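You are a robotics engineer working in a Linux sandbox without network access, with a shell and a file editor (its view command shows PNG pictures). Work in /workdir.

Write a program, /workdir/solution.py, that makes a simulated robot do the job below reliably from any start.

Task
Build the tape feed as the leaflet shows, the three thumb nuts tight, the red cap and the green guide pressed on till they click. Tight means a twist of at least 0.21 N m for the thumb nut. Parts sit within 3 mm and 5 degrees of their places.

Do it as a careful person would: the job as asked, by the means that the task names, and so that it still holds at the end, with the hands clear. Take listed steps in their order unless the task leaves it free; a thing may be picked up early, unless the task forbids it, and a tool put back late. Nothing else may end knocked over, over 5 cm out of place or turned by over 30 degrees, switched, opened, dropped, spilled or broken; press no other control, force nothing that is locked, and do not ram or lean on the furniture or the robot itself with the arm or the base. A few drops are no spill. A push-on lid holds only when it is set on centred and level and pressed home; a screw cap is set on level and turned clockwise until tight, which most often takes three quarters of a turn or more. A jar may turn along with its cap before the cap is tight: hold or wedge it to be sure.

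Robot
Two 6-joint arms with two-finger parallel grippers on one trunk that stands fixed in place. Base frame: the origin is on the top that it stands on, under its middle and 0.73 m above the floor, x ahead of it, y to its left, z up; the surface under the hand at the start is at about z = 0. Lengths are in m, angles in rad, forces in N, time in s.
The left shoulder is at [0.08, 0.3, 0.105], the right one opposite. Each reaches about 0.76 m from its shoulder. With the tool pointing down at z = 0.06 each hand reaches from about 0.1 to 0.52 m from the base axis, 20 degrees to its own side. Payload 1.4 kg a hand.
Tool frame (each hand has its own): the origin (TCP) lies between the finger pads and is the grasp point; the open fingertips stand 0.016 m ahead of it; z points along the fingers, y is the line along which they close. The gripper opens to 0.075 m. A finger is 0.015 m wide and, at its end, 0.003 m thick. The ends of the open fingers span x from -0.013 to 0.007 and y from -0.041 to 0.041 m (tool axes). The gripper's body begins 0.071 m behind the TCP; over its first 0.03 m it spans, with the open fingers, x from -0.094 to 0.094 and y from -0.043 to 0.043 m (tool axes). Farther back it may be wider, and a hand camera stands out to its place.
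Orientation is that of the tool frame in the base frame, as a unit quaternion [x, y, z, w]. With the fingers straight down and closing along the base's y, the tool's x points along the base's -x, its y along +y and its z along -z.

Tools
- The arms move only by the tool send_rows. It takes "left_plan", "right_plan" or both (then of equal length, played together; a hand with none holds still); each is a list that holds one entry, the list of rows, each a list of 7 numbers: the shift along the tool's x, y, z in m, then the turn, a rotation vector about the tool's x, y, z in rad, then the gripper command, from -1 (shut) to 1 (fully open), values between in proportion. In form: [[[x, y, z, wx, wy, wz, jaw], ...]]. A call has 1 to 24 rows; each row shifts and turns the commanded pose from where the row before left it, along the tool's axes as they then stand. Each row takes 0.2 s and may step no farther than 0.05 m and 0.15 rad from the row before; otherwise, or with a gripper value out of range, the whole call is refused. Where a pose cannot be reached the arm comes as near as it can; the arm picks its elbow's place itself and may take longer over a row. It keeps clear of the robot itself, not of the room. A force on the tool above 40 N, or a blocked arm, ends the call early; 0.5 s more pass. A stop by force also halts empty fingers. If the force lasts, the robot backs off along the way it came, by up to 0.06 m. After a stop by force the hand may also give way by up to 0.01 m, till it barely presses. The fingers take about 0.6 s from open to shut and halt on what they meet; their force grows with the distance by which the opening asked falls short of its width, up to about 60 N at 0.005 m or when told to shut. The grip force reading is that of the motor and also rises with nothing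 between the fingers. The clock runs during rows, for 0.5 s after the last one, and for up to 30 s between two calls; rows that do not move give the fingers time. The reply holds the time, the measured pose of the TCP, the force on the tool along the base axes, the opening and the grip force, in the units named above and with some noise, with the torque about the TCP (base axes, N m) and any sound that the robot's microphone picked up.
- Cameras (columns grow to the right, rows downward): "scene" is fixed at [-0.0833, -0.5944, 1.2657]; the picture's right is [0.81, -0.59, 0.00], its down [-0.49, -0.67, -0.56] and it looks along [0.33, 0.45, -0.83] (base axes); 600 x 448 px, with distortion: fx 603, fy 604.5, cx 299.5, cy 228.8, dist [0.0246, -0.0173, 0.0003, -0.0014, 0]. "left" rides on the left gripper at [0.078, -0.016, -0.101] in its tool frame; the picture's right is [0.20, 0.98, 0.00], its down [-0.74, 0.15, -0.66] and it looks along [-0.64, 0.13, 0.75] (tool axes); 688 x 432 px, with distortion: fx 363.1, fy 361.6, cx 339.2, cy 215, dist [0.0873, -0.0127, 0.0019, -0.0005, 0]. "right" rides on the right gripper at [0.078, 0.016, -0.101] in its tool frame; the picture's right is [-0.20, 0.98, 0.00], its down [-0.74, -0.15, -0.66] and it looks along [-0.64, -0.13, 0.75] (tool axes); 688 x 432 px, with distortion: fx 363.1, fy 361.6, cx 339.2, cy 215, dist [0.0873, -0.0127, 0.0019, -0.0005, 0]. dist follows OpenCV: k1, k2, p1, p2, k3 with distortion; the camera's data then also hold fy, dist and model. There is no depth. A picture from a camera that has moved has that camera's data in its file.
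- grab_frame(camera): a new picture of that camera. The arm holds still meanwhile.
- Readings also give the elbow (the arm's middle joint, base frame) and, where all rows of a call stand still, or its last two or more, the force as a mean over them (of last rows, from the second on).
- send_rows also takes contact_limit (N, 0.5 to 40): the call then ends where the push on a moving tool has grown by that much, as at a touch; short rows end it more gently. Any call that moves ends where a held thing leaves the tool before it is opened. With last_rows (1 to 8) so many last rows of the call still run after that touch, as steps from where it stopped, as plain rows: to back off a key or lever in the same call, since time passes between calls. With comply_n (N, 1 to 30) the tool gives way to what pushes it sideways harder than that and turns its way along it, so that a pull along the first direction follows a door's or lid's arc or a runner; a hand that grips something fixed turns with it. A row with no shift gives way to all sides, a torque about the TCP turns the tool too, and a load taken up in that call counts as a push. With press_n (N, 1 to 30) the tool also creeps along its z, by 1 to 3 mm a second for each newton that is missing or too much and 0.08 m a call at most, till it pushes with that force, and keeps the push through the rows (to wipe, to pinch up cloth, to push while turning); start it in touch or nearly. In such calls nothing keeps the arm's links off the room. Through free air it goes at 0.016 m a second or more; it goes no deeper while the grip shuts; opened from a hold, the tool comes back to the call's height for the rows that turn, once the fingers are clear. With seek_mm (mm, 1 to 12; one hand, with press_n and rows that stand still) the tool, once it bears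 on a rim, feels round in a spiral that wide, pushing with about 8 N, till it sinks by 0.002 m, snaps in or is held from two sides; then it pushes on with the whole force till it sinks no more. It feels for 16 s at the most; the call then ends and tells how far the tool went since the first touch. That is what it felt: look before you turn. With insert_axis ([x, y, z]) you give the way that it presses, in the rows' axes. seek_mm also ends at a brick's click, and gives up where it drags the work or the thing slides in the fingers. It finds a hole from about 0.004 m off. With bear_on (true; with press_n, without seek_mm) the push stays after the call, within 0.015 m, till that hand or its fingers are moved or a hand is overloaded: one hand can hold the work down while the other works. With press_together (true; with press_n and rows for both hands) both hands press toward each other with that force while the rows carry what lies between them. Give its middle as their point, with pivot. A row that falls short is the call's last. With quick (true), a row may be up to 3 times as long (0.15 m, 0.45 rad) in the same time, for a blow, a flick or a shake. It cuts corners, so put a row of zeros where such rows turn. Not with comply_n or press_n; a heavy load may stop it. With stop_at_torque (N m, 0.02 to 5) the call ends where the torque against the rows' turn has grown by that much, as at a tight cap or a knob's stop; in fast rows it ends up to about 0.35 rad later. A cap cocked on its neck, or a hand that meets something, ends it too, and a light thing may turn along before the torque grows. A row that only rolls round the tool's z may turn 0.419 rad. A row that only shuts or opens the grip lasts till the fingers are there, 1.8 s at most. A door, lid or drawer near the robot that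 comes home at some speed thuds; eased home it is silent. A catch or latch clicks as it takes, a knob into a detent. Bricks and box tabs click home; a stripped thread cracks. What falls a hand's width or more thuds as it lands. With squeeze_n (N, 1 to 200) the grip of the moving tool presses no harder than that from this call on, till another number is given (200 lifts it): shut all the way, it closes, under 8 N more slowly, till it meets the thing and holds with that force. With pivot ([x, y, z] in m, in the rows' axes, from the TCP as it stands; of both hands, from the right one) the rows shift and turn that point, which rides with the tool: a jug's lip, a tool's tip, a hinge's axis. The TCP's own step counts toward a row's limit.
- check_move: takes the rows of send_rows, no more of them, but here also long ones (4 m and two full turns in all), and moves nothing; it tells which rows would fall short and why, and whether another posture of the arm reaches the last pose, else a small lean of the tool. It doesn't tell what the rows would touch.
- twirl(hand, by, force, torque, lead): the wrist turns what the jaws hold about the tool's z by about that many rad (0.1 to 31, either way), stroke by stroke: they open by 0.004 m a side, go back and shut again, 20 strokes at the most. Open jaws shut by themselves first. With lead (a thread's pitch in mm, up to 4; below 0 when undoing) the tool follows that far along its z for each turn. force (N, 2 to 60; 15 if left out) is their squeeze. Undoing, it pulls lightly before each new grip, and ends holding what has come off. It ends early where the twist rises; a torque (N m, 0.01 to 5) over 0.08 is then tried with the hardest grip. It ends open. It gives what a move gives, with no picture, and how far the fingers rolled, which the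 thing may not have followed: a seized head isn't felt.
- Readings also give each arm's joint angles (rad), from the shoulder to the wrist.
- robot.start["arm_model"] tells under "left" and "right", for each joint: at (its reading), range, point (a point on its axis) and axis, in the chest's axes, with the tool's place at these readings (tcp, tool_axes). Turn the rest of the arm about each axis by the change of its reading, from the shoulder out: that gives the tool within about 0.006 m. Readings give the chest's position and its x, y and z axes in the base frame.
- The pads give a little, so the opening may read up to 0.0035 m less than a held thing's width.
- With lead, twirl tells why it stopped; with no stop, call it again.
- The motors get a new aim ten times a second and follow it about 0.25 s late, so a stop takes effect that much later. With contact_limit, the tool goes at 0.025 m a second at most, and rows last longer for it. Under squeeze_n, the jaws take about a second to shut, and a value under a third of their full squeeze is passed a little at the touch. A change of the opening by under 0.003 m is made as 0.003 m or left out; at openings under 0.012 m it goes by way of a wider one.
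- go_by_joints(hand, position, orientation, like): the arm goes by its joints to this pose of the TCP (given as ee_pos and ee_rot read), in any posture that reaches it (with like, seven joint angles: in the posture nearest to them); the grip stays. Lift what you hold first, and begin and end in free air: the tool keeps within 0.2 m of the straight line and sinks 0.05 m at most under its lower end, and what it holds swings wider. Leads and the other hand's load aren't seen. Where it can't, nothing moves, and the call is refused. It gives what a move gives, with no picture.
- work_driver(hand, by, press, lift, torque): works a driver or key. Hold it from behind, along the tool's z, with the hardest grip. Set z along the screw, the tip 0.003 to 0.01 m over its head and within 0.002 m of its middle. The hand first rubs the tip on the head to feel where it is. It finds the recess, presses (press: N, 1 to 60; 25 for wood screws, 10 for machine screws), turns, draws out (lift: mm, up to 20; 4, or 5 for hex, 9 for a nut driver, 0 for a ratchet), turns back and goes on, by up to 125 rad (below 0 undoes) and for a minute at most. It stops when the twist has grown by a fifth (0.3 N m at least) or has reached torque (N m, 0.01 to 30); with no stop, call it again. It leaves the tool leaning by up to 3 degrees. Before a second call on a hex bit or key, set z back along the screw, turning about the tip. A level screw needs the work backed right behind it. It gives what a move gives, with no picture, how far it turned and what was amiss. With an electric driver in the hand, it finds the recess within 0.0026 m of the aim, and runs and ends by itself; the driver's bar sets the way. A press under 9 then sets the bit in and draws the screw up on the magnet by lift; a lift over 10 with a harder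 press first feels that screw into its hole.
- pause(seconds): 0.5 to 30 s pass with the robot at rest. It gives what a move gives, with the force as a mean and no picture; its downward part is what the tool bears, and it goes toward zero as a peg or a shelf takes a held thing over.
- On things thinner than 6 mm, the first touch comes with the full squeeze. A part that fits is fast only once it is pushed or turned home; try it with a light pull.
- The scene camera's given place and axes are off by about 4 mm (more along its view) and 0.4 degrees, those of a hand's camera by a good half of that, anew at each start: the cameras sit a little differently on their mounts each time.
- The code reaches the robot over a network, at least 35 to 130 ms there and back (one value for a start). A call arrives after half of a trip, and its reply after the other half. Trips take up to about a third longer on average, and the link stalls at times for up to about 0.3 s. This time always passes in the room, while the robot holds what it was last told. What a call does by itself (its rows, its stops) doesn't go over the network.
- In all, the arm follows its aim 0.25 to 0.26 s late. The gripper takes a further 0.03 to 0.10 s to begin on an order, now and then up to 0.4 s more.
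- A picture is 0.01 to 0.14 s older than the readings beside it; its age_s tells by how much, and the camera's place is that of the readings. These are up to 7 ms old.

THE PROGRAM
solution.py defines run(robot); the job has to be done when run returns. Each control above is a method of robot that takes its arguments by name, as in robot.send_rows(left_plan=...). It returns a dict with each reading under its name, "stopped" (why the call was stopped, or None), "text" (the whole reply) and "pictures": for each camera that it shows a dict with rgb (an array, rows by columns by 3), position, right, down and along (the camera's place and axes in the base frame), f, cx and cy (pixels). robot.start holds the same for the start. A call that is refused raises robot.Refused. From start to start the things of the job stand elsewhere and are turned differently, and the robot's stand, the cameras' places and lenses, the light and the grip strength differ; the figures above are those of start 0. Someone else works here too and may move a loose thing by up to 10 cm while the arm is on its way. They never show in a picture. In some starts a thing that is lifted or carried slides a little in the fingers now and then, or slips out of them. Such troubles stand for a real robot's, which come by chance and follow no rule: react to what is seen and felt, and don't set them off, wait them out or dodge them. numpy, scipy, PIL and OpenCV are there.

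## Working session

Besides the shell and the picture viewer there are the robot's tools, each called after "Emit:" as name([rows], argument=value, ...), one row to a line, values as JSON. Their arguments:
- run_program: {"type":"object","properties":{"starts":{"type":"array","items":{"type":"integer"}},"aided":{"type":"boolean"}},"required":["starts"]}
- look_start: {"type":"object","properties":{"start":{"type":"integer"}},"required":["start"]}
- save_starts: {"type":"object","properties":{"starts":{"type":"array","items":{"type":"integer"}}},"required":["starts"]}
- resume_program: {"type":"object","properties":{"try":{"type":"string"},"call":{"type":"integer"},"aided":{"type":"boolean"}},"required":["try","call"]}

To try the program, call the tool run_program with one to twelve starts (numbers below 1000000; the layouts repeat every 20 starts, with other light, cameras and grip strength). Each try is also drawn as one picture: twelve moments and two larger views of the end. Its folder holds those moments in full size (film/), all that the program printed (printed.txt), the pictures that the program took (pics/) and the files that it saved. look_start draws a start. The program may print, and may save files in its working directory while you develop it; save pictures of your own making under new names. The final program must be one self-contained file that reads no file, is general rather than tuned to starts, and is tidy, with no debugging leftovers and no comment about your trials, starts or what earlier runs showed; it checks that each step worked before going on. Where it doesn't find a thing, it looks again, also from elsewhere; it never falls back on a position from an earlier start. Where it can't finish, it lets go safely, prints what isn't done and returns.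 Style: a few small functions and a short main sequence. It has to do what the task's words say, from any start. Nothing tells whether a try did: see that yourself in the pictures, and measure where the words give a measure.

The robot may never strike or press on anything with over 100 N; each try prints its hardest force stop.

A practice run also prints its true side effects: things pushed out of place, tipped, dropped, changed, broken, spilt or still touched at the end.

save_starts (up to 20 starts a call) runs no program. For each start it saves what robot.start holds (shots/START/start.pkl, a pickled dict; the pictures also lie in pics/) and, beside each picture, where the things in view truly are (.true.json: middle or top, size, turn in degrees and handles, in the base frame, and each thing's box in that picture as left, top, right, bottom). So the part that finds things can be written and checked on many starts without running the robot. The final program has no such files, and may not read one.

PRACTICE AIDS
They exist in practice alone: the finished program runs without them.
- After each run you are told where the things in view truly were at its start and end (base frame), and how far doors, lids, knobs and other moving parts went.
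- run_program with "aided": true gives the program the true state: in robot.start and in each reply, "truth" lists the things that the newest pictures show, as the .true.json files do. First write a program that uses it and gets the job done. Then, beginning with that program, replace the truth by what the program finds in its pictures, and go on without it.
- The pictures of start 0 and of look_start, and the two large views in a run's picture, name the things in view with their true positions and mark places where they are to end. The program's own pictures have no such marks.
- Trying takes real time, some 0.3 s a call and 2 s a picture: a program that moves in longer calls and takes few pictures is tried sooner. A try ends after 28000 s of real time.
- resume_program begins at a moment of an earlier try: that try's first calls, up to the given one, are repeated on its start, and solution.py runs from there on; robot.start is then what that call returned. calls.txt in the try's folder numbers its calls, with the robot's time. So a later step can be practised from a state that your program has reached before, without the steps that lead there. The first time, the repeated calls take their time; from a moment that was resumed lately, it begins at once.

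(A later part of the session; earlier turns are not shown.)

View /workdir/tmp/a.png

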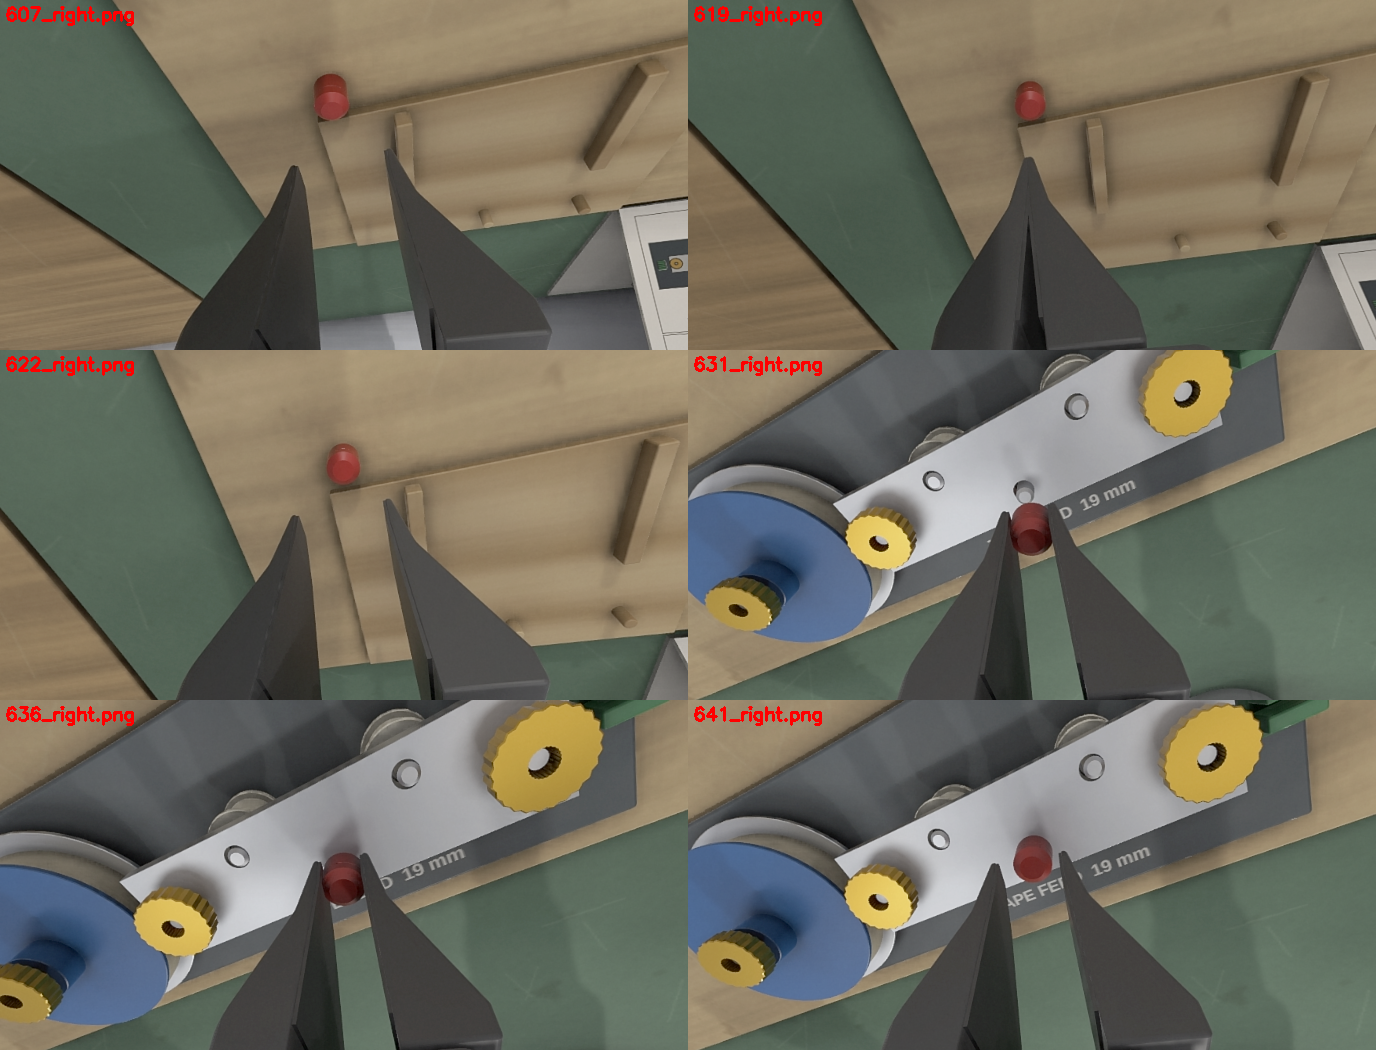

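Emit:
run_program(starts=[2020,2024,2027,2029,2030,2031,2035,2037,2043,2054,2056,2058])

```text
start 2020: the program ran to its end; ended at 1247 s after 549 calls; force stops 0; side effects: none; picture: runs/039_start2020/film.png
truly, at the start (base frame, m): brake ring middle [0.475, 0.297, 0.014], turned -73.0 degrees; reel platter middle [0.32, 0.415, 0.019], turned -90.0 degrees; small tape reel middle [0.362, 0.579, 0.019], turned -178.0 degrees; reel cover middle [0.465, 0.415, 0.024], turned -90.0 degrees; brass spacer middle [0.446, -0.04, 0.014], turned 127.0 degrees; guide roller middle [0.481, -0.354, 0.014], turned -169.0 degrees; brass spacer middle [0.488, 0.249, 0.014], turned -165.0 degrees; rubber roller middle [0.363, -0.145, 0.022], turned 94.0 degrees; brass spacer middle [0.435, 0.115, 0.014], turned 95.0 degrees; guide roller middle [0.252, -0.081, 0.022], turned -139.0 degrees; pillar sleeve middle [0.224, -0.153, 0.007], turned -90.0 degrees; pillar sleeve middle [0.473, -0.116, 0.034], turned -153.0 degrees; roller bridge middle [0.42, -0.17, 0.029], turned -90.0 degrees; thumb nut middle [0.445, 0.055, 0.016], turned 163.0 degrees; thumb nut middle [0.496, 0.103, 0.016], turned 152.0 degrees; thumb nut middle [0.484, 0.515, 0.016], turned -12.0 degrees
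truly, at the end (base frame, m): reel platter middle [0.335, 0.253, 0.04], turned -115.0 degrees; small tape reel middle [0.335, 0.253, 0.043], turned 123.0 degrees; reel cover middle [0.335, 0.253, 0.055], turned -121.0 degrees; brass spacer middle [0.324, 0.097, 0.026], turned 172.0 degrees; guide roller middle [0.346, 0.063, 0.045], turned 41.0 degrees; rubber roller middle [0.325, 0.097, 0.045], turned 124.0 degrees; brass spacer middle [0.345, 0.133, 0.026], turned 157.0 degrees; guide roller middle [0.346, 0.132, 0.045], turned 43.0 degrees; pillar sleeve middle [0.335, 0.027, 0.04], turned -130.0 degrees; pillar sleeve middle [0.335, 0.168, 0.04], turned -125.0 degrees; roller bridge middle [0.335, 0.096, 0.063], turned -90.0 degrees; thumb nut middle [0.335, 0.253, 0.077], turned 123.0 degrees; thumb nut middle [0.335, 0.167, 0.074], turned -29.0 degrees; thumb nut middle [0.335, 0.027, 0.074], turned -119.0 degrees; oil cap middle [0.324, 0.097, 0.075], turned 33.0 degrees
Setback: the spacer does not lie as expected.
The tape feed is built.

start 2024: the program ran to its end; ended at 1208 s after 552 calls; force stops 0; side effects: none; picture: runs/039_start2024/film.png
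truly, at the start (base frame, m): brake ring middle [0.494, 0.272, 0.014], turned 44.0 degrees; reel platter middle [0.32, 0.415, 0.019], turned -90.0 degrees; small tape reel middle [0.417, 0.605, 0.019], turned 51.0 degrees; reel cover middle [0.491, 0.446, 0.024], turned 60.0 degrees; brass spacer middle [0.509, 0.139, 0.014], turned -20.0 degrees; guide roller middle [0.336, -0.315, 0.022], turned -13.0 degrees; brass spacer middle [0.433, 0.322, 0.014], turned 136.0 degrees; rubber roller middle [0.233, -0.059, 0.017], turned 137.0 degrees; brass spacer middle [0.434, 0.101, 0.014], turned 28.0 degrees; guide roller middle [0.273, -0.166, 0.022], turned 18.0 degrees; pillar sleeve middle [0.495, -0.17, 0.034], turned -90.0 degrees; roller bridge middle [0.42, -0.17, 0.029], turned -90.0 degrees; thumb nut middle [0.504, 0.034, 0.016], turned -30.0 degrees; thumb nut middle [0.468, 0.185, 0.016], turned -136.0 degrees; thumb nut middle [0.265, 0.602, 0.016], turned -156.0 degrees; oil cap middle [0.321, -0.223, 0.017], turned 118.0 degrees
truly, at the end (base frame, m): reel platter middle [0.335, 0.253, 0.04], turned -120.0 degrees; small tape reel middle [0.334, 0.253, 0.043], turned 19.0 degrees; reel cover middle [0.335, 0.254, 0.055], turned 27.0 degrees; rubber roller middle [0.324, 0.097, 0.045], turned -178.0 degrees; brass spacer middle [0.324, 0.097, 0.026], turned 177.0 degrees; guide roller middle [0.346, 0.132, 0.045], turned 17.0 degrees; pillar sleeve middle [0.334, 0.167, 0.04], turned -31.0 degrees; pillar sleeve middle [0.334, 0.027, 0.04], turned -61.0 degrees; roller bridge middle [0.335, 0.096, 0.063], turned -90.0 degrees; thumb nut middle [0.335, 0.027, 0.074], turned -45.0 degrees; thumb nut middle [0.335, 0.167, 0.074], turned -173.0 degrees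; thumb nut middle [0.335, 0.253, 0.077], turned 87.0 degrees; oil cap middle [0.324, 0.097, 0.075], turned 102.0 degrees; tape guide middle [0.335, -0.007, 0.041], turned -89.0 degrees
Setback: the spacer does not lie as expected.
The tape feed is built.

start 2027: the program ran to its end; ended at 1302 s after 573 calls; force stops 0; side effects: none; picture: runs/039_start2027/film.png
truly, at the start (base frame, m): brake ring middle [0.504, 0.275, 0.014], turned 178.0 degrees; reel platter middle [0.334, 0.401, 0.019], turned 89.0 degrees; reel cover middle [0.465, 0.415, 0.024], turned -90.0 degrees; brass spacer middle [0.498, 0.054, 0.014], turned -131.0 degrees; brass spacer middle [0.434, 0.207, 0.014], turned 0.0 degrees; rubber roller middle [0.262, -0.162, 0.022], turned -180.0 degrees; brass spacer middle [0.446, 0.173, 0.014], turned -162.0 degrees; guide roller middle [0.256, -0.097, 0.022], turned 52.0 degrees; pillar sleeve middle [0.235, 0.054, 0.019], turned 157.0 degrees; pillar sleeve middle [0.322, -0.179, 0.028], turned 36.0 degrees; roller bridge middle [0.42, -0.17, 0.029], turned -90.0 degrees; thumb nut middle [0.441, -0.011, 0.016], turned 79.0 degrees; thumb nut middle [0.508, 0.131, 0.016], turned 176.0 degrees; thumb nut middle [0.336, 0.526, 0.016], turned 117.0 degrees; oil cap middle [0.205, -0.315, 0.008], turned 99.0 degrees; tape guide middle [0.494, -0.305, 0.018], turned 163.0 degrees
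truly, at the end (base frame, m): reel platter middle [0.335, 0.253, 0.04], turned 56.0 degrees; small tape reel middle [0.335, 0.253, 0.043], turned -175.0 degrees; reel cover middle [0.335, 0.253, 0.055], turned -105.0 degrees; guide roller middle [0.346, 0.062, 0.045], turned 32.0 degrees; rubber roller middle [0.324, 0.097, 0.045], turned -150.0 degrees; brass spacer middle [0.324, 0.097, 0.026], turned -176.0 degrees; guide roller middle [0.346, 0.132, 0.045], turned 81.0 degrees; pillar sleeve middle [0.335, 0.167, 0.04], turned 157.0 degrees; pillar sleeve middle [0.335, 0.027, 0.04], turned 145.0 degrees; roller bridge middle [0.335, 0.098, 0.063], turned -90.0 degrees; thumb nut middle [0.335, 0.027, 0.074], turned 120.0 degrees; thumb nut middle [0.335, 0.167, 0.074], turned 131.0 degrees; thumb nut middle [0.335, 0.253, 0.077], turned 19.0 degrees; oil cap middle [0.324, 0.097, 0.075], turned -165.0 degrees; tape guide middle [0.335, -0.007, 0.041], turned -90.0 degrees
Setback: the red cap is not home.
Setback: the red cap is not home.
The tape feed is built.

start 2029: the program ran to its end; ended at 1427 s after 645 calls; force stops 0; side effects: none; picture: runs/039_start2029/film.png
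truly, at the start (base frame, m): brake ring middle [0.415, 0.225, 0.014], turned -90.0 degrees; reel platter middle [0.27, 0.365, 0.019], turned -90.0 degrees; small tape reel middle [0.401, 0.501, 0.019], turned -98.0 degrees; reel cover middle [0.415, 0.365, 0.024], turned -90.0 degrees; brass spacer middle [0.433, 0.069, 0.014], turned 26.0 degrees; guide roller middle [0.171, -0.332, 0.014], turned 81.0 degrees; brass spacer middle [0.384, 0.075, 0.014], turned -127.0 degrees; rubber roller middle [0.285, -0.145, 0.022], turned -90.0 degrees; brass spacer middle [0.425, 0.02, 0.014], turned -146.0 degrees; guide roller middle [0.285, -0.215, 0.022], turned -90.0 degrees; pillar sleeve middle [0.456, -0.13, 0.034], turned -174.0 degrees; pillar sleeve middle [0.235, -0.143, 0.028], turned -114.0 degrees; roller bridge middle [0.37, -0.22, 0.029], turned -90.0 degrees; thumb nut middle [0.43, -0.026, 0.016], turned -177.0 degrees; thumb nut middle [0.399, -0.113, 0.016], turned 99.0 degrees; thumb nut middle [0.189, 0.538, 0.009], turned 146.0 degrees
truly, at the end (base frame, m): reel platter middle [0.284, 0.203, 0.04], turned 28.0 degrees; small tape reel middle [0.285, 0.203, 0.043], turned -152.0 degrees; reel cover middle [0.284, 0.203, 0.055], turned -136.0 degrees; rubber roller middle [0.274, 0.047, 0.045], turned 29.0 degrees; pillar sleeve middle [0.285, -0.022, 0.04], turned 143.0 degrees; pillar sleeve middle [0.284, 0.117, 0.04], turned -24.0 degrees; roller bridge middle [0.284, 0.047, 0.063], turned -90.0 degrees; thumb nut middle [0.285, 0.117, 0.074], turned -144.0 degrees; thumb nut middle [0.285, -0.023, 0.074], turned 133.0 degrees; thumb nut middle [0.285, 0.203, 0.077], turned -18.0 degrees; oil cap middle [0.274, 0.047, 0.075], turned 9.0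 degrees; tape guide middle [0.285, -0.057, 0.041], turned -89.0 degrees
Setback: the platter does not lie as expected.
Setback: the sleeve does not lie as expected.
Setback: the green guide is not home.
Setback: the red cap is not home.
The tape feed is built.

start 2030: the program ran to its end; ended at 1325 s after 599 calls; force stops 0; side effects: none; picture: runs/039_start2030/film.png
truly, at the start (base frame, m): brake ring middle [0.493, 0.321, 0.014], turned -158.0 degrees; reel platter middle [0.301, 0.424, 0.019], turned 11.0 degrees; small tape reel middle [0.448, 0.625, 0.017], turned -105.0 degrees; reel cover middle [0.502, 0.442, 0.024], turned 57.0 degrees; brass spacer middle [0.441, 0.103, 0.014], turned -47.0 degrees; guide roller middle [0.331, -0.339, 0.018], turned 88.0 degrees; brass spacer middle [0.505, 0.174, 0.014], turned 5.0 degrees; rubber roller middle [0.239, -0.148, 0.018], turned -111.0 degrees; brass spacer middle [0.494, 0.109, 0.014], turned -89.0 degrees; guide roller middle [0.335, -0.165, 0.022], turned -90.0 degrees; pillar sleeve middle [0.325, -0.127, 0.028], turned 101.0 degrees; pillar sleeve middle [0.288, -0.141, 0.028], turned -81.0 degrees; roller bridge middle [0.42, -0.17, 0.029], turned -90.0 degrees; thumb nut middle [0.441, 0.021, 0.016], turned 85.0 degrees; thumb nut middle [0.497, -0.038, 0.016], turned -38.0 degrees; thumb nut middle [0.28, 0.622, 0.012], turned 88.0 degrees
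truly, at the end (base frame, m): reel platter middle [0.335, 0.253, 0.04], turned -4.0 degrees; small tape reel middle [0.334, 0.252, 0.043], turned 91.0 degrees; reel cover middle [0.335, 0.253, 0.055], turned 26.0 degrees; rubber roller middle [0.324, 0.097, 0.045], turned -22.0 degrees; guide roller middle [0.346, 0.062, 0.045], turned -105.0 degrees; pillar sleeve middle [0.335, 0.168, 0.04], turned -22.0 degrees; roller bridge middle [0.335, 0.096, 0.063], turned -90.0 degrees; thumb nut middle [0.335, 0.027, 0.074], turned -17.0 degrees; tape guide middle [0.335, -0.007, 0.041], turned -90.0 degrees
Setback: the green guide is not home.
The tape feed is built.

start 2031: the program ran to its end; ended at 1625 s after 709 calls; force stops 0; side effects: none; picture: runs/039_start2031/film.png
truly, at the start (base frame, m): brake ring middle [0.432, 0.258, 0.014], turned -89.0 degrees; reel platter middle [0.248, 0.405, 0.018], turned 77.0 degrees; small tape reel middle [0.409, 0.598, 0.019], turned -139.0 degrees; reel cover middle [0.465, 0.415, 0.024], turned -90.0 degrees; brass spacer middle [0.434, 0.098, 0.014], turned 73.0 degrees; guide roller middle [0.405, -0.309, 0.022], turned 5.0 degrees; brass spacer middle [0.504, 0.201, 0.014], turned 68.0 degrees; rubber roller middle [0.348, -0.077, 0.022], turned -37.0 degrees; guide roller middle [0.279, -0.081, 0.022], turned 145.0 degrees; pillar sleeve middle [0.485, -0.091, 0.034], turned -136.0 degrees; pillar sleeve middle [0.28, -0.186, 0.028], turned 50.0 degrees; roller bridge middle [0.42, -0.17, 0.029], turned -90.0 degrees; thumb nut middle [0.445, 0.031, 0.016], turned -172.0 degrees; thumb nut middle [0.497, 0.006, 0.016], turned -13.0 degrees; thumb nut middle [0.293, 0.565, 0.016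], turned -130.0 degrees; oil cap middle [0.284, -0.278, 0.017], turned -83.0 degrees
truly, at the end (base frame, m): reel platter middle [0.335, 0.254, 0.04], turned 0.0 degrees; small tape reel middle [0.335, 0.253, 0.043], turned -158.0 degrees; reel cover middle [0.335, 0.254, 0.055], turned -75.0 degrees; rubber roller middle [0.324, 0.098, 0.045], turned -52.0 degrees; pillar sleeve middle [0.334, 0.168, 0.04], turned 83.0 degrees; roller bridge middle [0.334, 0.097, 0.063], turned -90.0 degrees; oil cap middle [0.324, 0.097, 0.075], turned -39.0 degrees; tape guide middle [0.335, -0.007, 0.041], turned -88.0 degrees
Setback: stopped in row 6 (right hand): the held thing left the tool; the commanded pose is now the measured one.
Setback: the bridge is not in the fingers.
Setback: the bridge does not lie as expected.
Setback: the thumb nut does not lie as expected.
Setback: the thumb nut does not lie as expected.
Setback: stopped in row 21 (right hand): the held thing left the tool; the commanded pose is now the measured one.
Setback: the green guide is not in the fingers.
Setback: the green guide does not go on.
The tape feed is built.

start 2035: the program ran to its end; ended at 1334 s after 620 calls; force stops 0; side effects: none; picture: runs/039_start2035/film.png
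truly, at the start (base frame, m): brake ring middle [0.465, 0.275, 0.014], turned -90.0 degrees; reel platter middle [0.253, 0.44, 0.019], turned 114.0 degrees; small tape reel middle [0.453, 0.555, 0.019], turned -176.0 degrees; reel cover middle [0.465, 0.415, 0.024], turned -90.0 degrees; brass spacer middle [0.444, 0.147, 0.014], turned -85.0 degrees; guide roller middle [0.458, -0.309, 0.022], turned -121.0 degrees; brass spacer middle [0.49, 0.143, 0.014], turned 86.0 degrees; rubber roller middle [0.26, -0.121, 0.022], turned -134.0 degrees; brass spacer middle [0.466, 0.228, 0.014], turned -70.0 degrees; guide roller middle [0.335, -0.165, 0.022], turned -90.0 degrees; pillar sleeve middle [0.353, -0.103, 0.028], turned -162.0 degrees; pillar sleeve middle [0.219, -0.169, 0.007], turned -84.0 degrees; roller bridge middle [0.42, -0.17, 0.029], turned -90.0 degrees; thumb nut middle [0.445, 0.052, 0.016], turned 103.0 degrees; thumb nut middle [0.507, 0.182, 0.016], turned -11.0 degrees; oil cap middle [0.376, -0.3, 0.017], turned -37.0 degrees
truly, at the end (base frame, m): reel platter middle [0.335, 0.253, 0.04], turned 99.0 degrees; small tape reel middle [0.335, 0.253, 0.043], turned 123.0 degrees; reel cover middle [0.335, 0.253, 0.055], turned -59.0 degrees; guide roller middle [0.346, 0.062, 0.045], turned -43.0 degrees; rubber roller middle [0.324, 0.097, 0.045], turned -164.0 degrees; pillar sleeve middle [0.335, 0.027, 0.04], turned -129.0 degrees; roller bridge middle [0.335, 0.097, 0.063], turned -90.0 degrees; thumb nut middle [0.335, 0.167, 0.074], turned -76.0 degrees; thumb nut middle [0.335, 0.027, 0.074], turned 50.0 degrees; thumb nut middle [0.335, 0.253, 0.077], turned -168.0 degrees; oil cap middle [0.324, 0.097, 0.075], turned 82.0 degrees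; tape guide middle [0.335, -0.007, 0.041], turned -93.0 degrees; tape feed base middle [0.335, 0.145, 0.044], turned -90.0 degrees
Setback: stopped in row 5 (left hand): the held thing left the tool; the commanded pose is now the measured one.
Setback: the thumb nut is not in the fingers.
Setback: stopped in row 4 (left hand): the held thing left the tool; the commanded pose is now the measured one.
Setback: the thumb nut is not in the fingers.
Setback: the green guide is not home.
The tape feed is built.

start 2037: the program ran to its end; ended at 1209 s after 535 calls; force stops 0; side effects: none; picture: runs/039_start2037/film.png
truly, at the start (base frame, m): brake ring middle [0.46, 0.264, 0.014], turned -136.0 degrees; reel platter middle [0.264, 0.418, 0.019], turned -40.0 degrees; small tape reel middle [0.468, 0.51, 0.019], turned -97.0 degrees; reel cover middle [0.465, 0.365, 0.024], turned -90.0 degrees; brass spacer middle [0.452, 0.136, 0.014], turned -36.0 degrees; guide roller middle [0.361, -0.27, 0.022], turned 56.0 degrees; brass spacer middle [0.509, 0.135, 0.014], turned 14.0 degrees; rubber roller middle [0.289, -0.141, 0.022], turned -17.0 degrees; brass spacer middle [0.489, 0.022, 0.014], turned 5.0 degrees; pillar sleeve middle [0.477, -0.13, 0.034], turned -12.0 degrees; pillar sleeve middle [0.235, -0.133, 0.019], turned -22.0 degrees; roller bridge middle [0.42, -0.22, 0.029], turned -90.0 degrees; thumb nut middle [0.369, -0.125, 0.016], turned -179.0 degrees; thumb nut middle [0.436, 0.03, 0.016], turned 111.0 degrees; thumb nut middle [0.379, 0.509, 0.016], turned 131.0 degrees; oil cap middle [0.313, -0.307, 0.017], turned -141.0 degrees
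truly, at the end (base frame, m): reel platter middle [0.334, 0.203, 0.04], turned -69.0 degrees; small tape reel middle [0.334, 0.202, 0.043], turned 141.0 degrees; reel cover middle [0.335, 0.203, 0.055], turned 164.0 degrees; rubber roller middle [0.324, 0.048, 0.045], turned 13.0 degrees; pillar sleeve middle [0.335, 0.118, 0.04], turned 19.0 degrees; pillar sleeve middle [0.334, -0.023, 0.04], turned 83.0 degrees; roller bridge middle [0.335, 0.047, 0.063], turned -90.0 degrees; thumb nut middle [0.335, -0.023, 0.074], turned -62.0 degrees; thumb nut middle [0.335, 0.117, 0.074], turned -67.0 degrees; thumb nut middle [0.335, 0.203, 0.077], turned 27.0 degrees; oil cap middle [0.324, 0.047, 0.075], turned -154.0 degrees; tape guide middle [0.335, -0.057, 0.041], turned -89.0 degrees
Setback: the reel does not lie as expected.
The tape feed is built.

start 2043: the program ran to its end; ended at 1175 s after 535 calls; force stops 0; side effects: none; picture: runs/039_start2043/film.png
truly, at the start (base frame, m): brake ring middle [0.443, 0.318, 0.014], turned 149.0 degrees; reel platter middle [0.211, 0.456, 0.019], turned -69.0 degrees; small tape reel middle [0.19, 0.665, 0.016], turned -177.0 degrees; reel cover middle [0.415, 0.465, 0.024], turned -90.0 degrees; brass spacer middle [0.375, 0.101, 0.014], turned 9.0 degrees; guide roller middle [0.318, -0.19, 0.022], turned -90.0 degrees; brass spacer middle [0.442, 0.215, 0.014], turned -63.0 degrees; rubber roller middle [0.204, -0.096, 0.022], turned -175.0 degrees; brass spacer middle [0.461, 0.069, 0.014], turned -117.0 degrees; guide roller middle [0.285, -0.115, 0.022], turned -90.0 degrees; pillar sleeve middle [0.308, -0.079, 0.028], turned -4.0 degrees; pillar sleeve middle [0.42, -0.08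, 0.034], turned -114.0 degrees; roller bridge middle [0.37, -0.12, 0.029], turned -90.0 degrees; thumb nut middle [0.264, -0.019, 0.016], turned -118.0 degrees; thumb nut middle [0.391, 0.052, 0.016], turned -84.0 degrees; thumb nut middle [0.208, 0.567, 0.016], turned -135.0 degrees
truly, at the end (base frame, m): reel platter middle [0.285, 0.303, 0.04], turned 173.0 degrees; small tape reel middle [0.284, 0.303, 0.043], turned 61.0 degrees; reel cover middle [0.284, 0.303, 0.055], turned -150.0 degrees; guide roller middle [0.296, 0.112, 0.045], turned -14.0 degrees; rubber roller middle [0.274, 0.147, 0.045], turned -161.0 degrees; pillar sleeve middle [0.284, 0.077, 0.04], turned -100.0 degrees; roller bridge middle [0.284, 0.146, 0.063], turned -90.0 degrees; thumb nut middle [0.285, 0.217, 0.074], turned -170.0 degrees; thumb nut middle [0.285, 0.077, 0.074], turned -114.0 degrees; thumb nut middle [0.285, 0.303, 0.077], turned 144.0 degrees; oil cap middle [0.274, 0.147, 0.075], turned -27.0 degrees; tape guide middle [0.285, 0.043, 0.041], turned -88.0 degrees; tape feed base middle [0.285, 0.195, 0.044], turned -90.0 degrees; tape feed board middle [0.338, 0.195, 0.014], turned -90.0 degrees
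Setback: the brake ring is not in the fingers.
The tape feed is built.

start 2054: the program ran to its end; ended at 1201 s after 528 calls; force stops 0; side effects: none; picture: runs/039_start2054/film.png
truly, at the start (base frame, m): brake ring middle [0.387, 0.242, 0.014], turned 112.0 degrees; reel platter middle [0.27, 0.465, 0.019], turned -90.0 degrees; small tape reel middle [0.338, 0.631, 0.019], turned -171.0 degrees; reel cover middle [0.415, 0.465, 0.024], turned -90.0 degrees; brass spacer middle [0.376, 0.126, 0.014], turned -122.0 degrees; guide roller middle [0.357, -0.268, 0.022], turned 102.0 degrees; brass spacer middle [0.461, 0.148, 0.014], turned -118.0 degrees; rubber roller middle [0.285, -0.045, 0.022], turned -90.0 degrees; brass spacer middle [0.389, 0.178, 0.014], turned -179.0 degrees; guide roller middle [0.268, -0.125, 0.022], turned -162.0 degrees; pillar sleeve middle [0.242, -0.002, 0.028], turned 133.0 degrees; pillar sleeve middle [0.236, -0.072, 0.028], turned 143.0 degrees; roller bridge middle [0.37, -0.12, 0.029], turned -90.0 degrees; thumb nut middle [0.45, 0.069, 0.016], turned 139.0 degrees; thumb nut middle [0.446, -0.016, 0.016], turned 2.0 degrees; thumb nut middle [0.235, 0.642, 0.016], turned 109.0 degrees
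truly, at the end (base frame, m): reel platter middle [0.285, 0.303, 0.04], turned -92.0 degrees; small tape reel middle [0.285, 0.303, 0.043], turned 114.0 degrees; reel cover middle [0.285, 0.302, 0.055], turned -77.0 degrees; rubber roller middle [0.274, 0.147, 0.045], turned -30.0 degrees; pillar sleeve middle [0.284, 0.217, 0.04], turned 118.0 degrees; pillar sleeve middle [0.285, 0.077, 0.04], turned 142.0 degrees; roller bridge middle [0.285, 0.147, 0.063], turned -90.0 degrees; thumb nut middle [0.285, 0.217, 0.074], turned -40.0 degrees; thumb nut middle [0.285, 0.077, 0.074], turned -43.0 degrees; thumb nut middle [0.285, 0.303, 0.077], turned -172.0 degrees; oil cap middle [0.274, 0.147, 0.075], turned -152.0 degrees; tape guide middle [0.285, 0.043, 0.041], turned -90.0 degrees; tape feed base middle [0.285, 0.195, 0.044], turned -90.0 degrees; tape feed board middle [0.338, 0.195, 0.014], turned -90.0 degrees
The tape feed is built.

start 2056: the program ran to its end; ended at 1228 s after 556 calls; force stops 0; side effects: none; picture: runs/039_start2056/film.png
truly, at the start (base frame, m): brake ring middle [0.458, 0.056, 0.014], turned 162.0 degrees; reel platter middle [0.29, 0.321, 0.019], turned -178.0 degrees; small tape reel middle [0.428, 0.45, 0.019], turned 83.0 degrees; reel cover middle [0.465, 0.315, 0.024], turned -90.0 degrees; brass spacer middle [0.507, 0.202, 0.014], turned -35.0 degrees; guide roller middle [0.273, -0.451, 0.014], turned -176.0 degrees; brass spacer middle [0.455, 0.239, 0.014], turned -64.0 degrees; guide roller middle [0.287, -0.216, 0.022], turned -159.0 degrees; pillar sleeve middle [0.464, -0.248, 0.034], turned 168.0 degrees; pillar sleeve middle [0.251, -0.276, 0.028], turned -173.0 degrees; roller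 bridge middle [0.42, -0.27, 0.029], turned -90.0 degrees; thumb nut middle [0.412, -0.166, 0.016], turned -103.0 degrees; thumb nut middle [0.472, -0.109, 0.016], turned 69.0 degrees; thumb nut middle [0.33, 0.463, 0.016], turned 66.0 degrees; oil cap middle [0.511, -0.184, 0.023], turned -45.0 degrees; tape guide middle [0.329, -0.338, 0.018], turned -137.0 degrees
truly, at the end (base frame, m): reel platter middle [0.335, 0.153, 0.04], turned 151.0 degrees; small tape reel middle [0.335, 0.153, 0.043], turned 9.0 degrees; reel cover middle [0.336, 0.153, 0.055], turned -135.0 degrees; rubber roller middle [0.324, -0.003, 0.045], turned 113.0 degrees; pillar sleeve middle [0.335, -0.072, 0.04], turned 139.0 degrees; roller bridge middle [0.335, -0.003, 0.063], turned -90.0 degrees; thumb nut middle [0.335, -0.073, 0.074], turned -30.0 degrees; thumb nut middle [0.335, 0.067, 0.074], turned 101.0 degrees; thumb nut middle [0.335, 0.153, 0.077], turned -49.0 degrees; oil cap middle [0.324, -0.003, 0.075], turned -14.0 degrees; tape guide middle [0.335, -0.107, 0.041], turned -90.0 degrees
Setback: the spacer does not lie as expected.
Setback: the green guide is not home.
The tape feed is built.

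start 2058: the program ran to its end; ended at 1304 s after 583 calls; force stops 0; side effects: none; picture: runs/039_start2058/film.png
truly, at the start (base frame, m): brake ring middle [0.493, 0.367, 0.014], turned 149.0 degrees; reel platter middle [0.237, 0.526, 0.017], turned -156.0 degrees; small tape reel middle [0.438, 0.646, 0.019], turned -86.0 degrees; reel cover middle [0.465, 0.465, 0.024], turned -90.0 degrees; brass spacer middle [0.429, 0.172, 0.014], turned 10.0 degrees; guide roller middle [0.438, -0.261, 0.022], turned -96.0 degrees; brass spacer middle [0.486, 0.024, 0.014], turned -137.0 degrees; rubber roller middle [0.234, 0.091, 0.017], turned -47.0 degrees; brass spacer middle [0.435, 0.356, 0.014], turned 168.0 degrees; guide roller middle [0.335, -0.115, 0.022], turned -90.0 degrees; pillar sleeve middle [0.495, -0.132, 0.034], turned -143.0 degrees; pillar sleeve middle [0.278, -0.133, 0.028], turned 180.0 degrees; roller bridge middle [0.42, -0.12, 0.029], turned -90.0 degrees; thumb nut middle [0.444, 0.274, 0.016], turned 180.0 degrees; thumb nut middle [0.499, 0.148, 0.016], turned 55.0 degrees; thumb nut middle [0.283, 0.65, 0.016], turned -4.0 degrees
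truly, at the end (base frame, m): reel platter middle [0.335, 0.303, 0.04], turned 99.0 degrees; small tape reel middle [0.335, 0.303, 0.043], turned -161.0 degrees; reel cover middle [0.335, 0.303, 0.055], turned -105.0 degrees; guide roller middle [0.346, 0.113, 0.045], turned -22.0 degrees; rubber roller middle [0.324, 0.148, 0.045], turned 180.0 degrees; guide roller middle [0.347, 0.182, 0.045], turned -75.0 degrees; roller bridge middle [0.334, 0.147, 0.063], turned -90.0 degrees; thumb nut middle [0.335, 0.077, 0.074], turned 137.0 degrees; thumb nut middle [0.335, 0.217, 0.074], turned 26.0 degrees; thumb nut middle [0.335, 0.303, 0.077], turned -108.0 degrees; oil cap middle [0.324, 0.147, 0.075], turned -115.0 degrees; tape guide middle [0.335, 0.043, 0.041], turned -90.0 degrees; tape feed base middle [0.335, 0.195, 0.044], turned -90.0 degrees; tape feed board middle [0.388, 0.195, 0.014], turned -90.0 degrees
Setback: the thumb nut is not in the fingers.
Setback: the red cap is not home.
The tape feed is built.
```

```bash
cd /workdir; python3 - <<'EOF'
import cv2,glob,numpy as np
ims=[]
for r,idx in (('2020',(-1,-5)),('2030',(-1,-4)),('2031',(-1,-5))):
    fs=sorted(glob.glob(f'runs/039_start{r}/pics/*.png'),key=lambda f:int(f.split('/')[-1].split('_')[0]))
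    for i in idx:
        im=cv2.imread(fs[i]); im=(255*(im/255)**.8).astype(np.uint8)[:350].copy(); cv2.putText(im,r+' '+fs[i].split('/')[-1],(5,20),0,.6,(0,0,255),2); ims.append(im)
cv2.imwrite('tmp/a.png',np.vstack([np.hstack(ims[i:i+2]) for i in range(0,len(ims),2)]))
EOF
cmp solution.py tmp/solution_038.py && cmp solution.py runs/039_start2058/solution.py && echo same
```

```text
same
```

View /workdir/tmp/a.png

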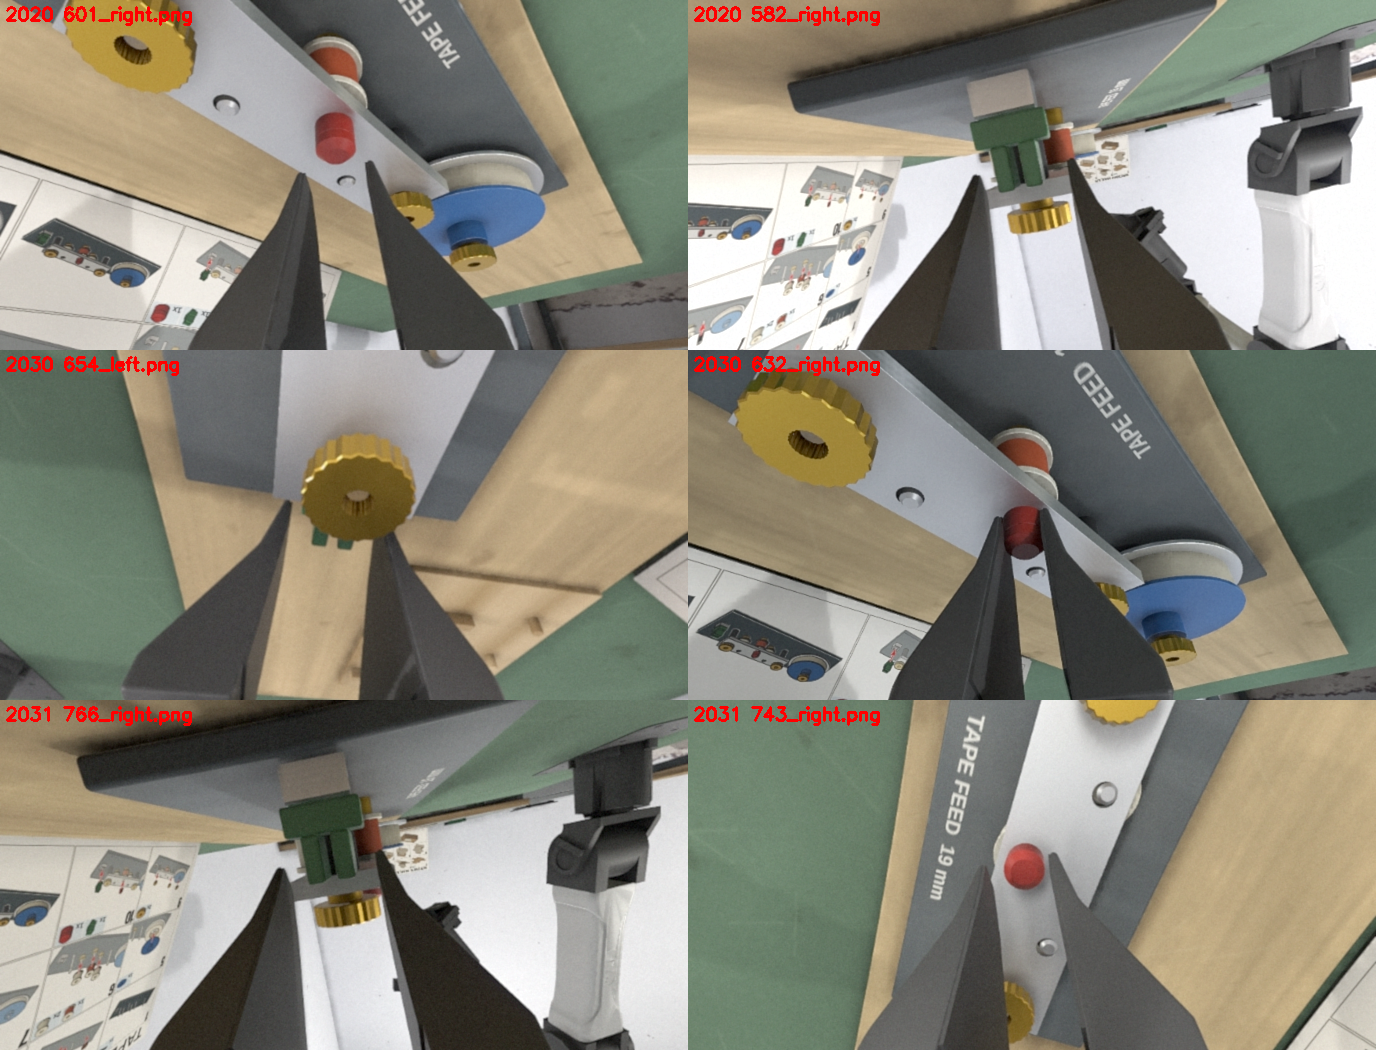

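```bash
cd /workdir; python3 - <<'EOF'
import cv2,glob,numpy as np
ims=[]
for r,idx in (('2030',(-3,-2)),('2031',(-8,-7))):
    fs=sorted(glob.glob(f'runs/039_start{r}/pics/*.png'),key=lambda f:int(f.split('/')[-1].split('_')[0]))
    for i in idx:
        im=cv2.imread(fs[i]); im=(255*(im/255)**.8).astype(np.uint8)[:350].copy(); cv2.putText(im,r+' '+fs[i].split('/')[-1],(5,20),0,.6,(0,0,255),2); ims.append(im)
cv2.imwrite('tmp/a.png',np.vstack([np.hstack(ims[i:i+2]) for i in range(0,len(ims),2)]))
EOF
for p in "left the tool" "not in the fingers" "is not home" "does not go on" "does not lie" "feed is built"; do echo "$p: $(cat runs/03[89]_*/printed.txt | grep -c "$p") times in $(grep -l "$p" runs/03[89]_*/printed.txt | wc -l) tries"; done; grep -h "is not home" runs/03[89]_*/printed.txt | sort | uniq -c
```

```text
left the tool: 8 times in 6 tries
not in the fingers: 10 times in 8 tries
is not home: 13 times in 10 tries
does not go on: 1 times in 1 tries
does not lie: 17 times in 11 tries
feed is built: 24 times in 24 tries
      7 Setback: the green guide is not home.
      6 Setback: the red cap is not home.
```

View /workdir/tmp/a.png

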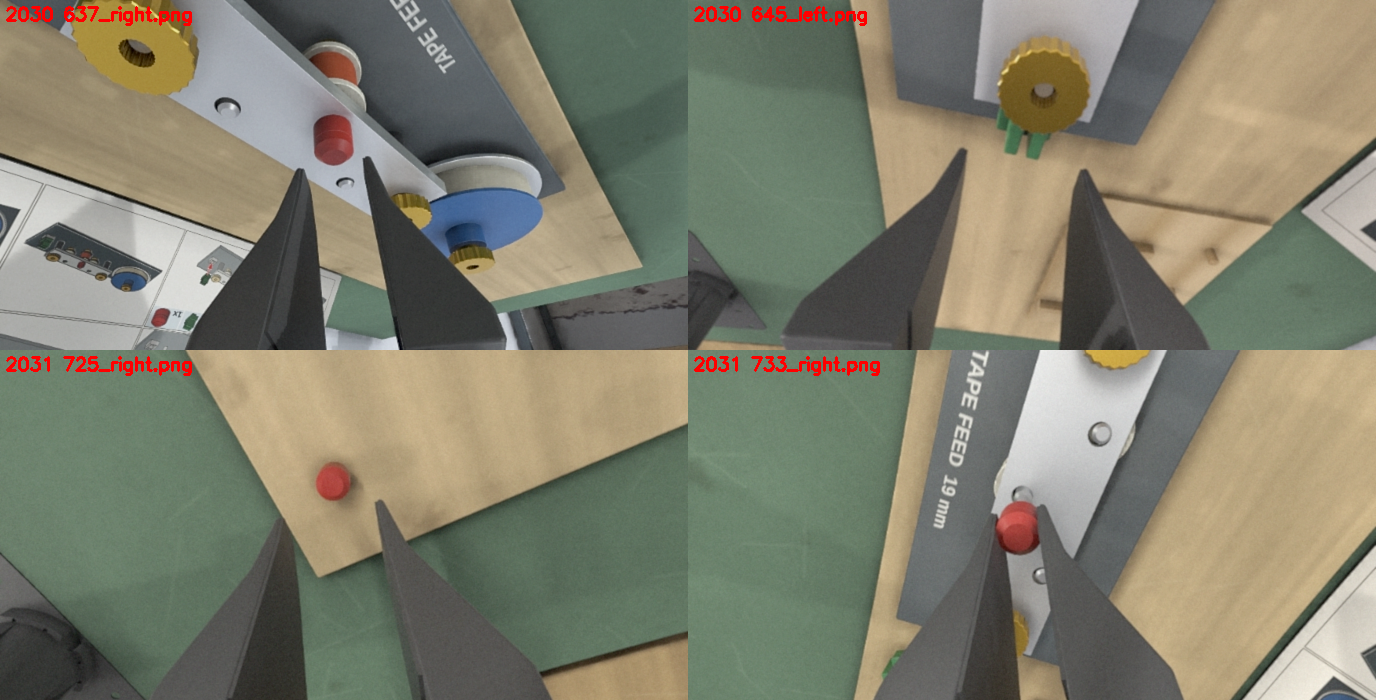

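```bash
cd /workdir; python3 - <<'EOF'
import cv2,glob,numpy as np
fs=sorted(glob.glob('runs/039_start2031/pics/*.png'),key=lambda f:int(f.split('/')[-1].split('_')[0]))[-40:]
def blue(f):
    im=cv2.imread(f).astype(float)[:345]; return ((im[...,0]>1.6*im[...,2])&(im[...,0]>70)).sum()
fs=[f for f in fs if blue(f)>2500][-2:]
ims=[cv2.putText(cv2.imread(f)[:350].copy(),f.split('/')[-1],(5,20),0,.6,(0,0,255),2) for f in fs]
cv2.imwrite('tmp/a.png',np.hstack(ims))
EOF
cmp solution.py tmp/solution_038.py && echo final file unchanged
```

```text
final file unchanged
```

View /workdir/tmp/a.png

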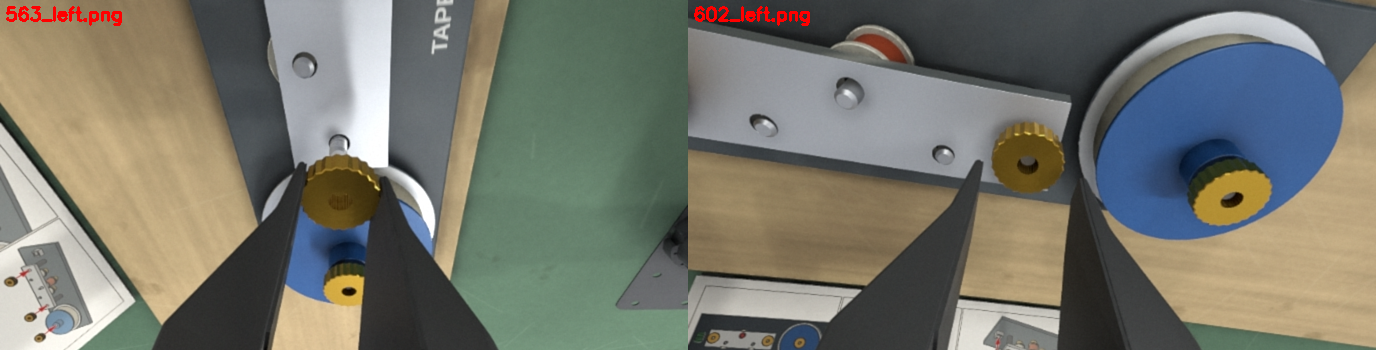

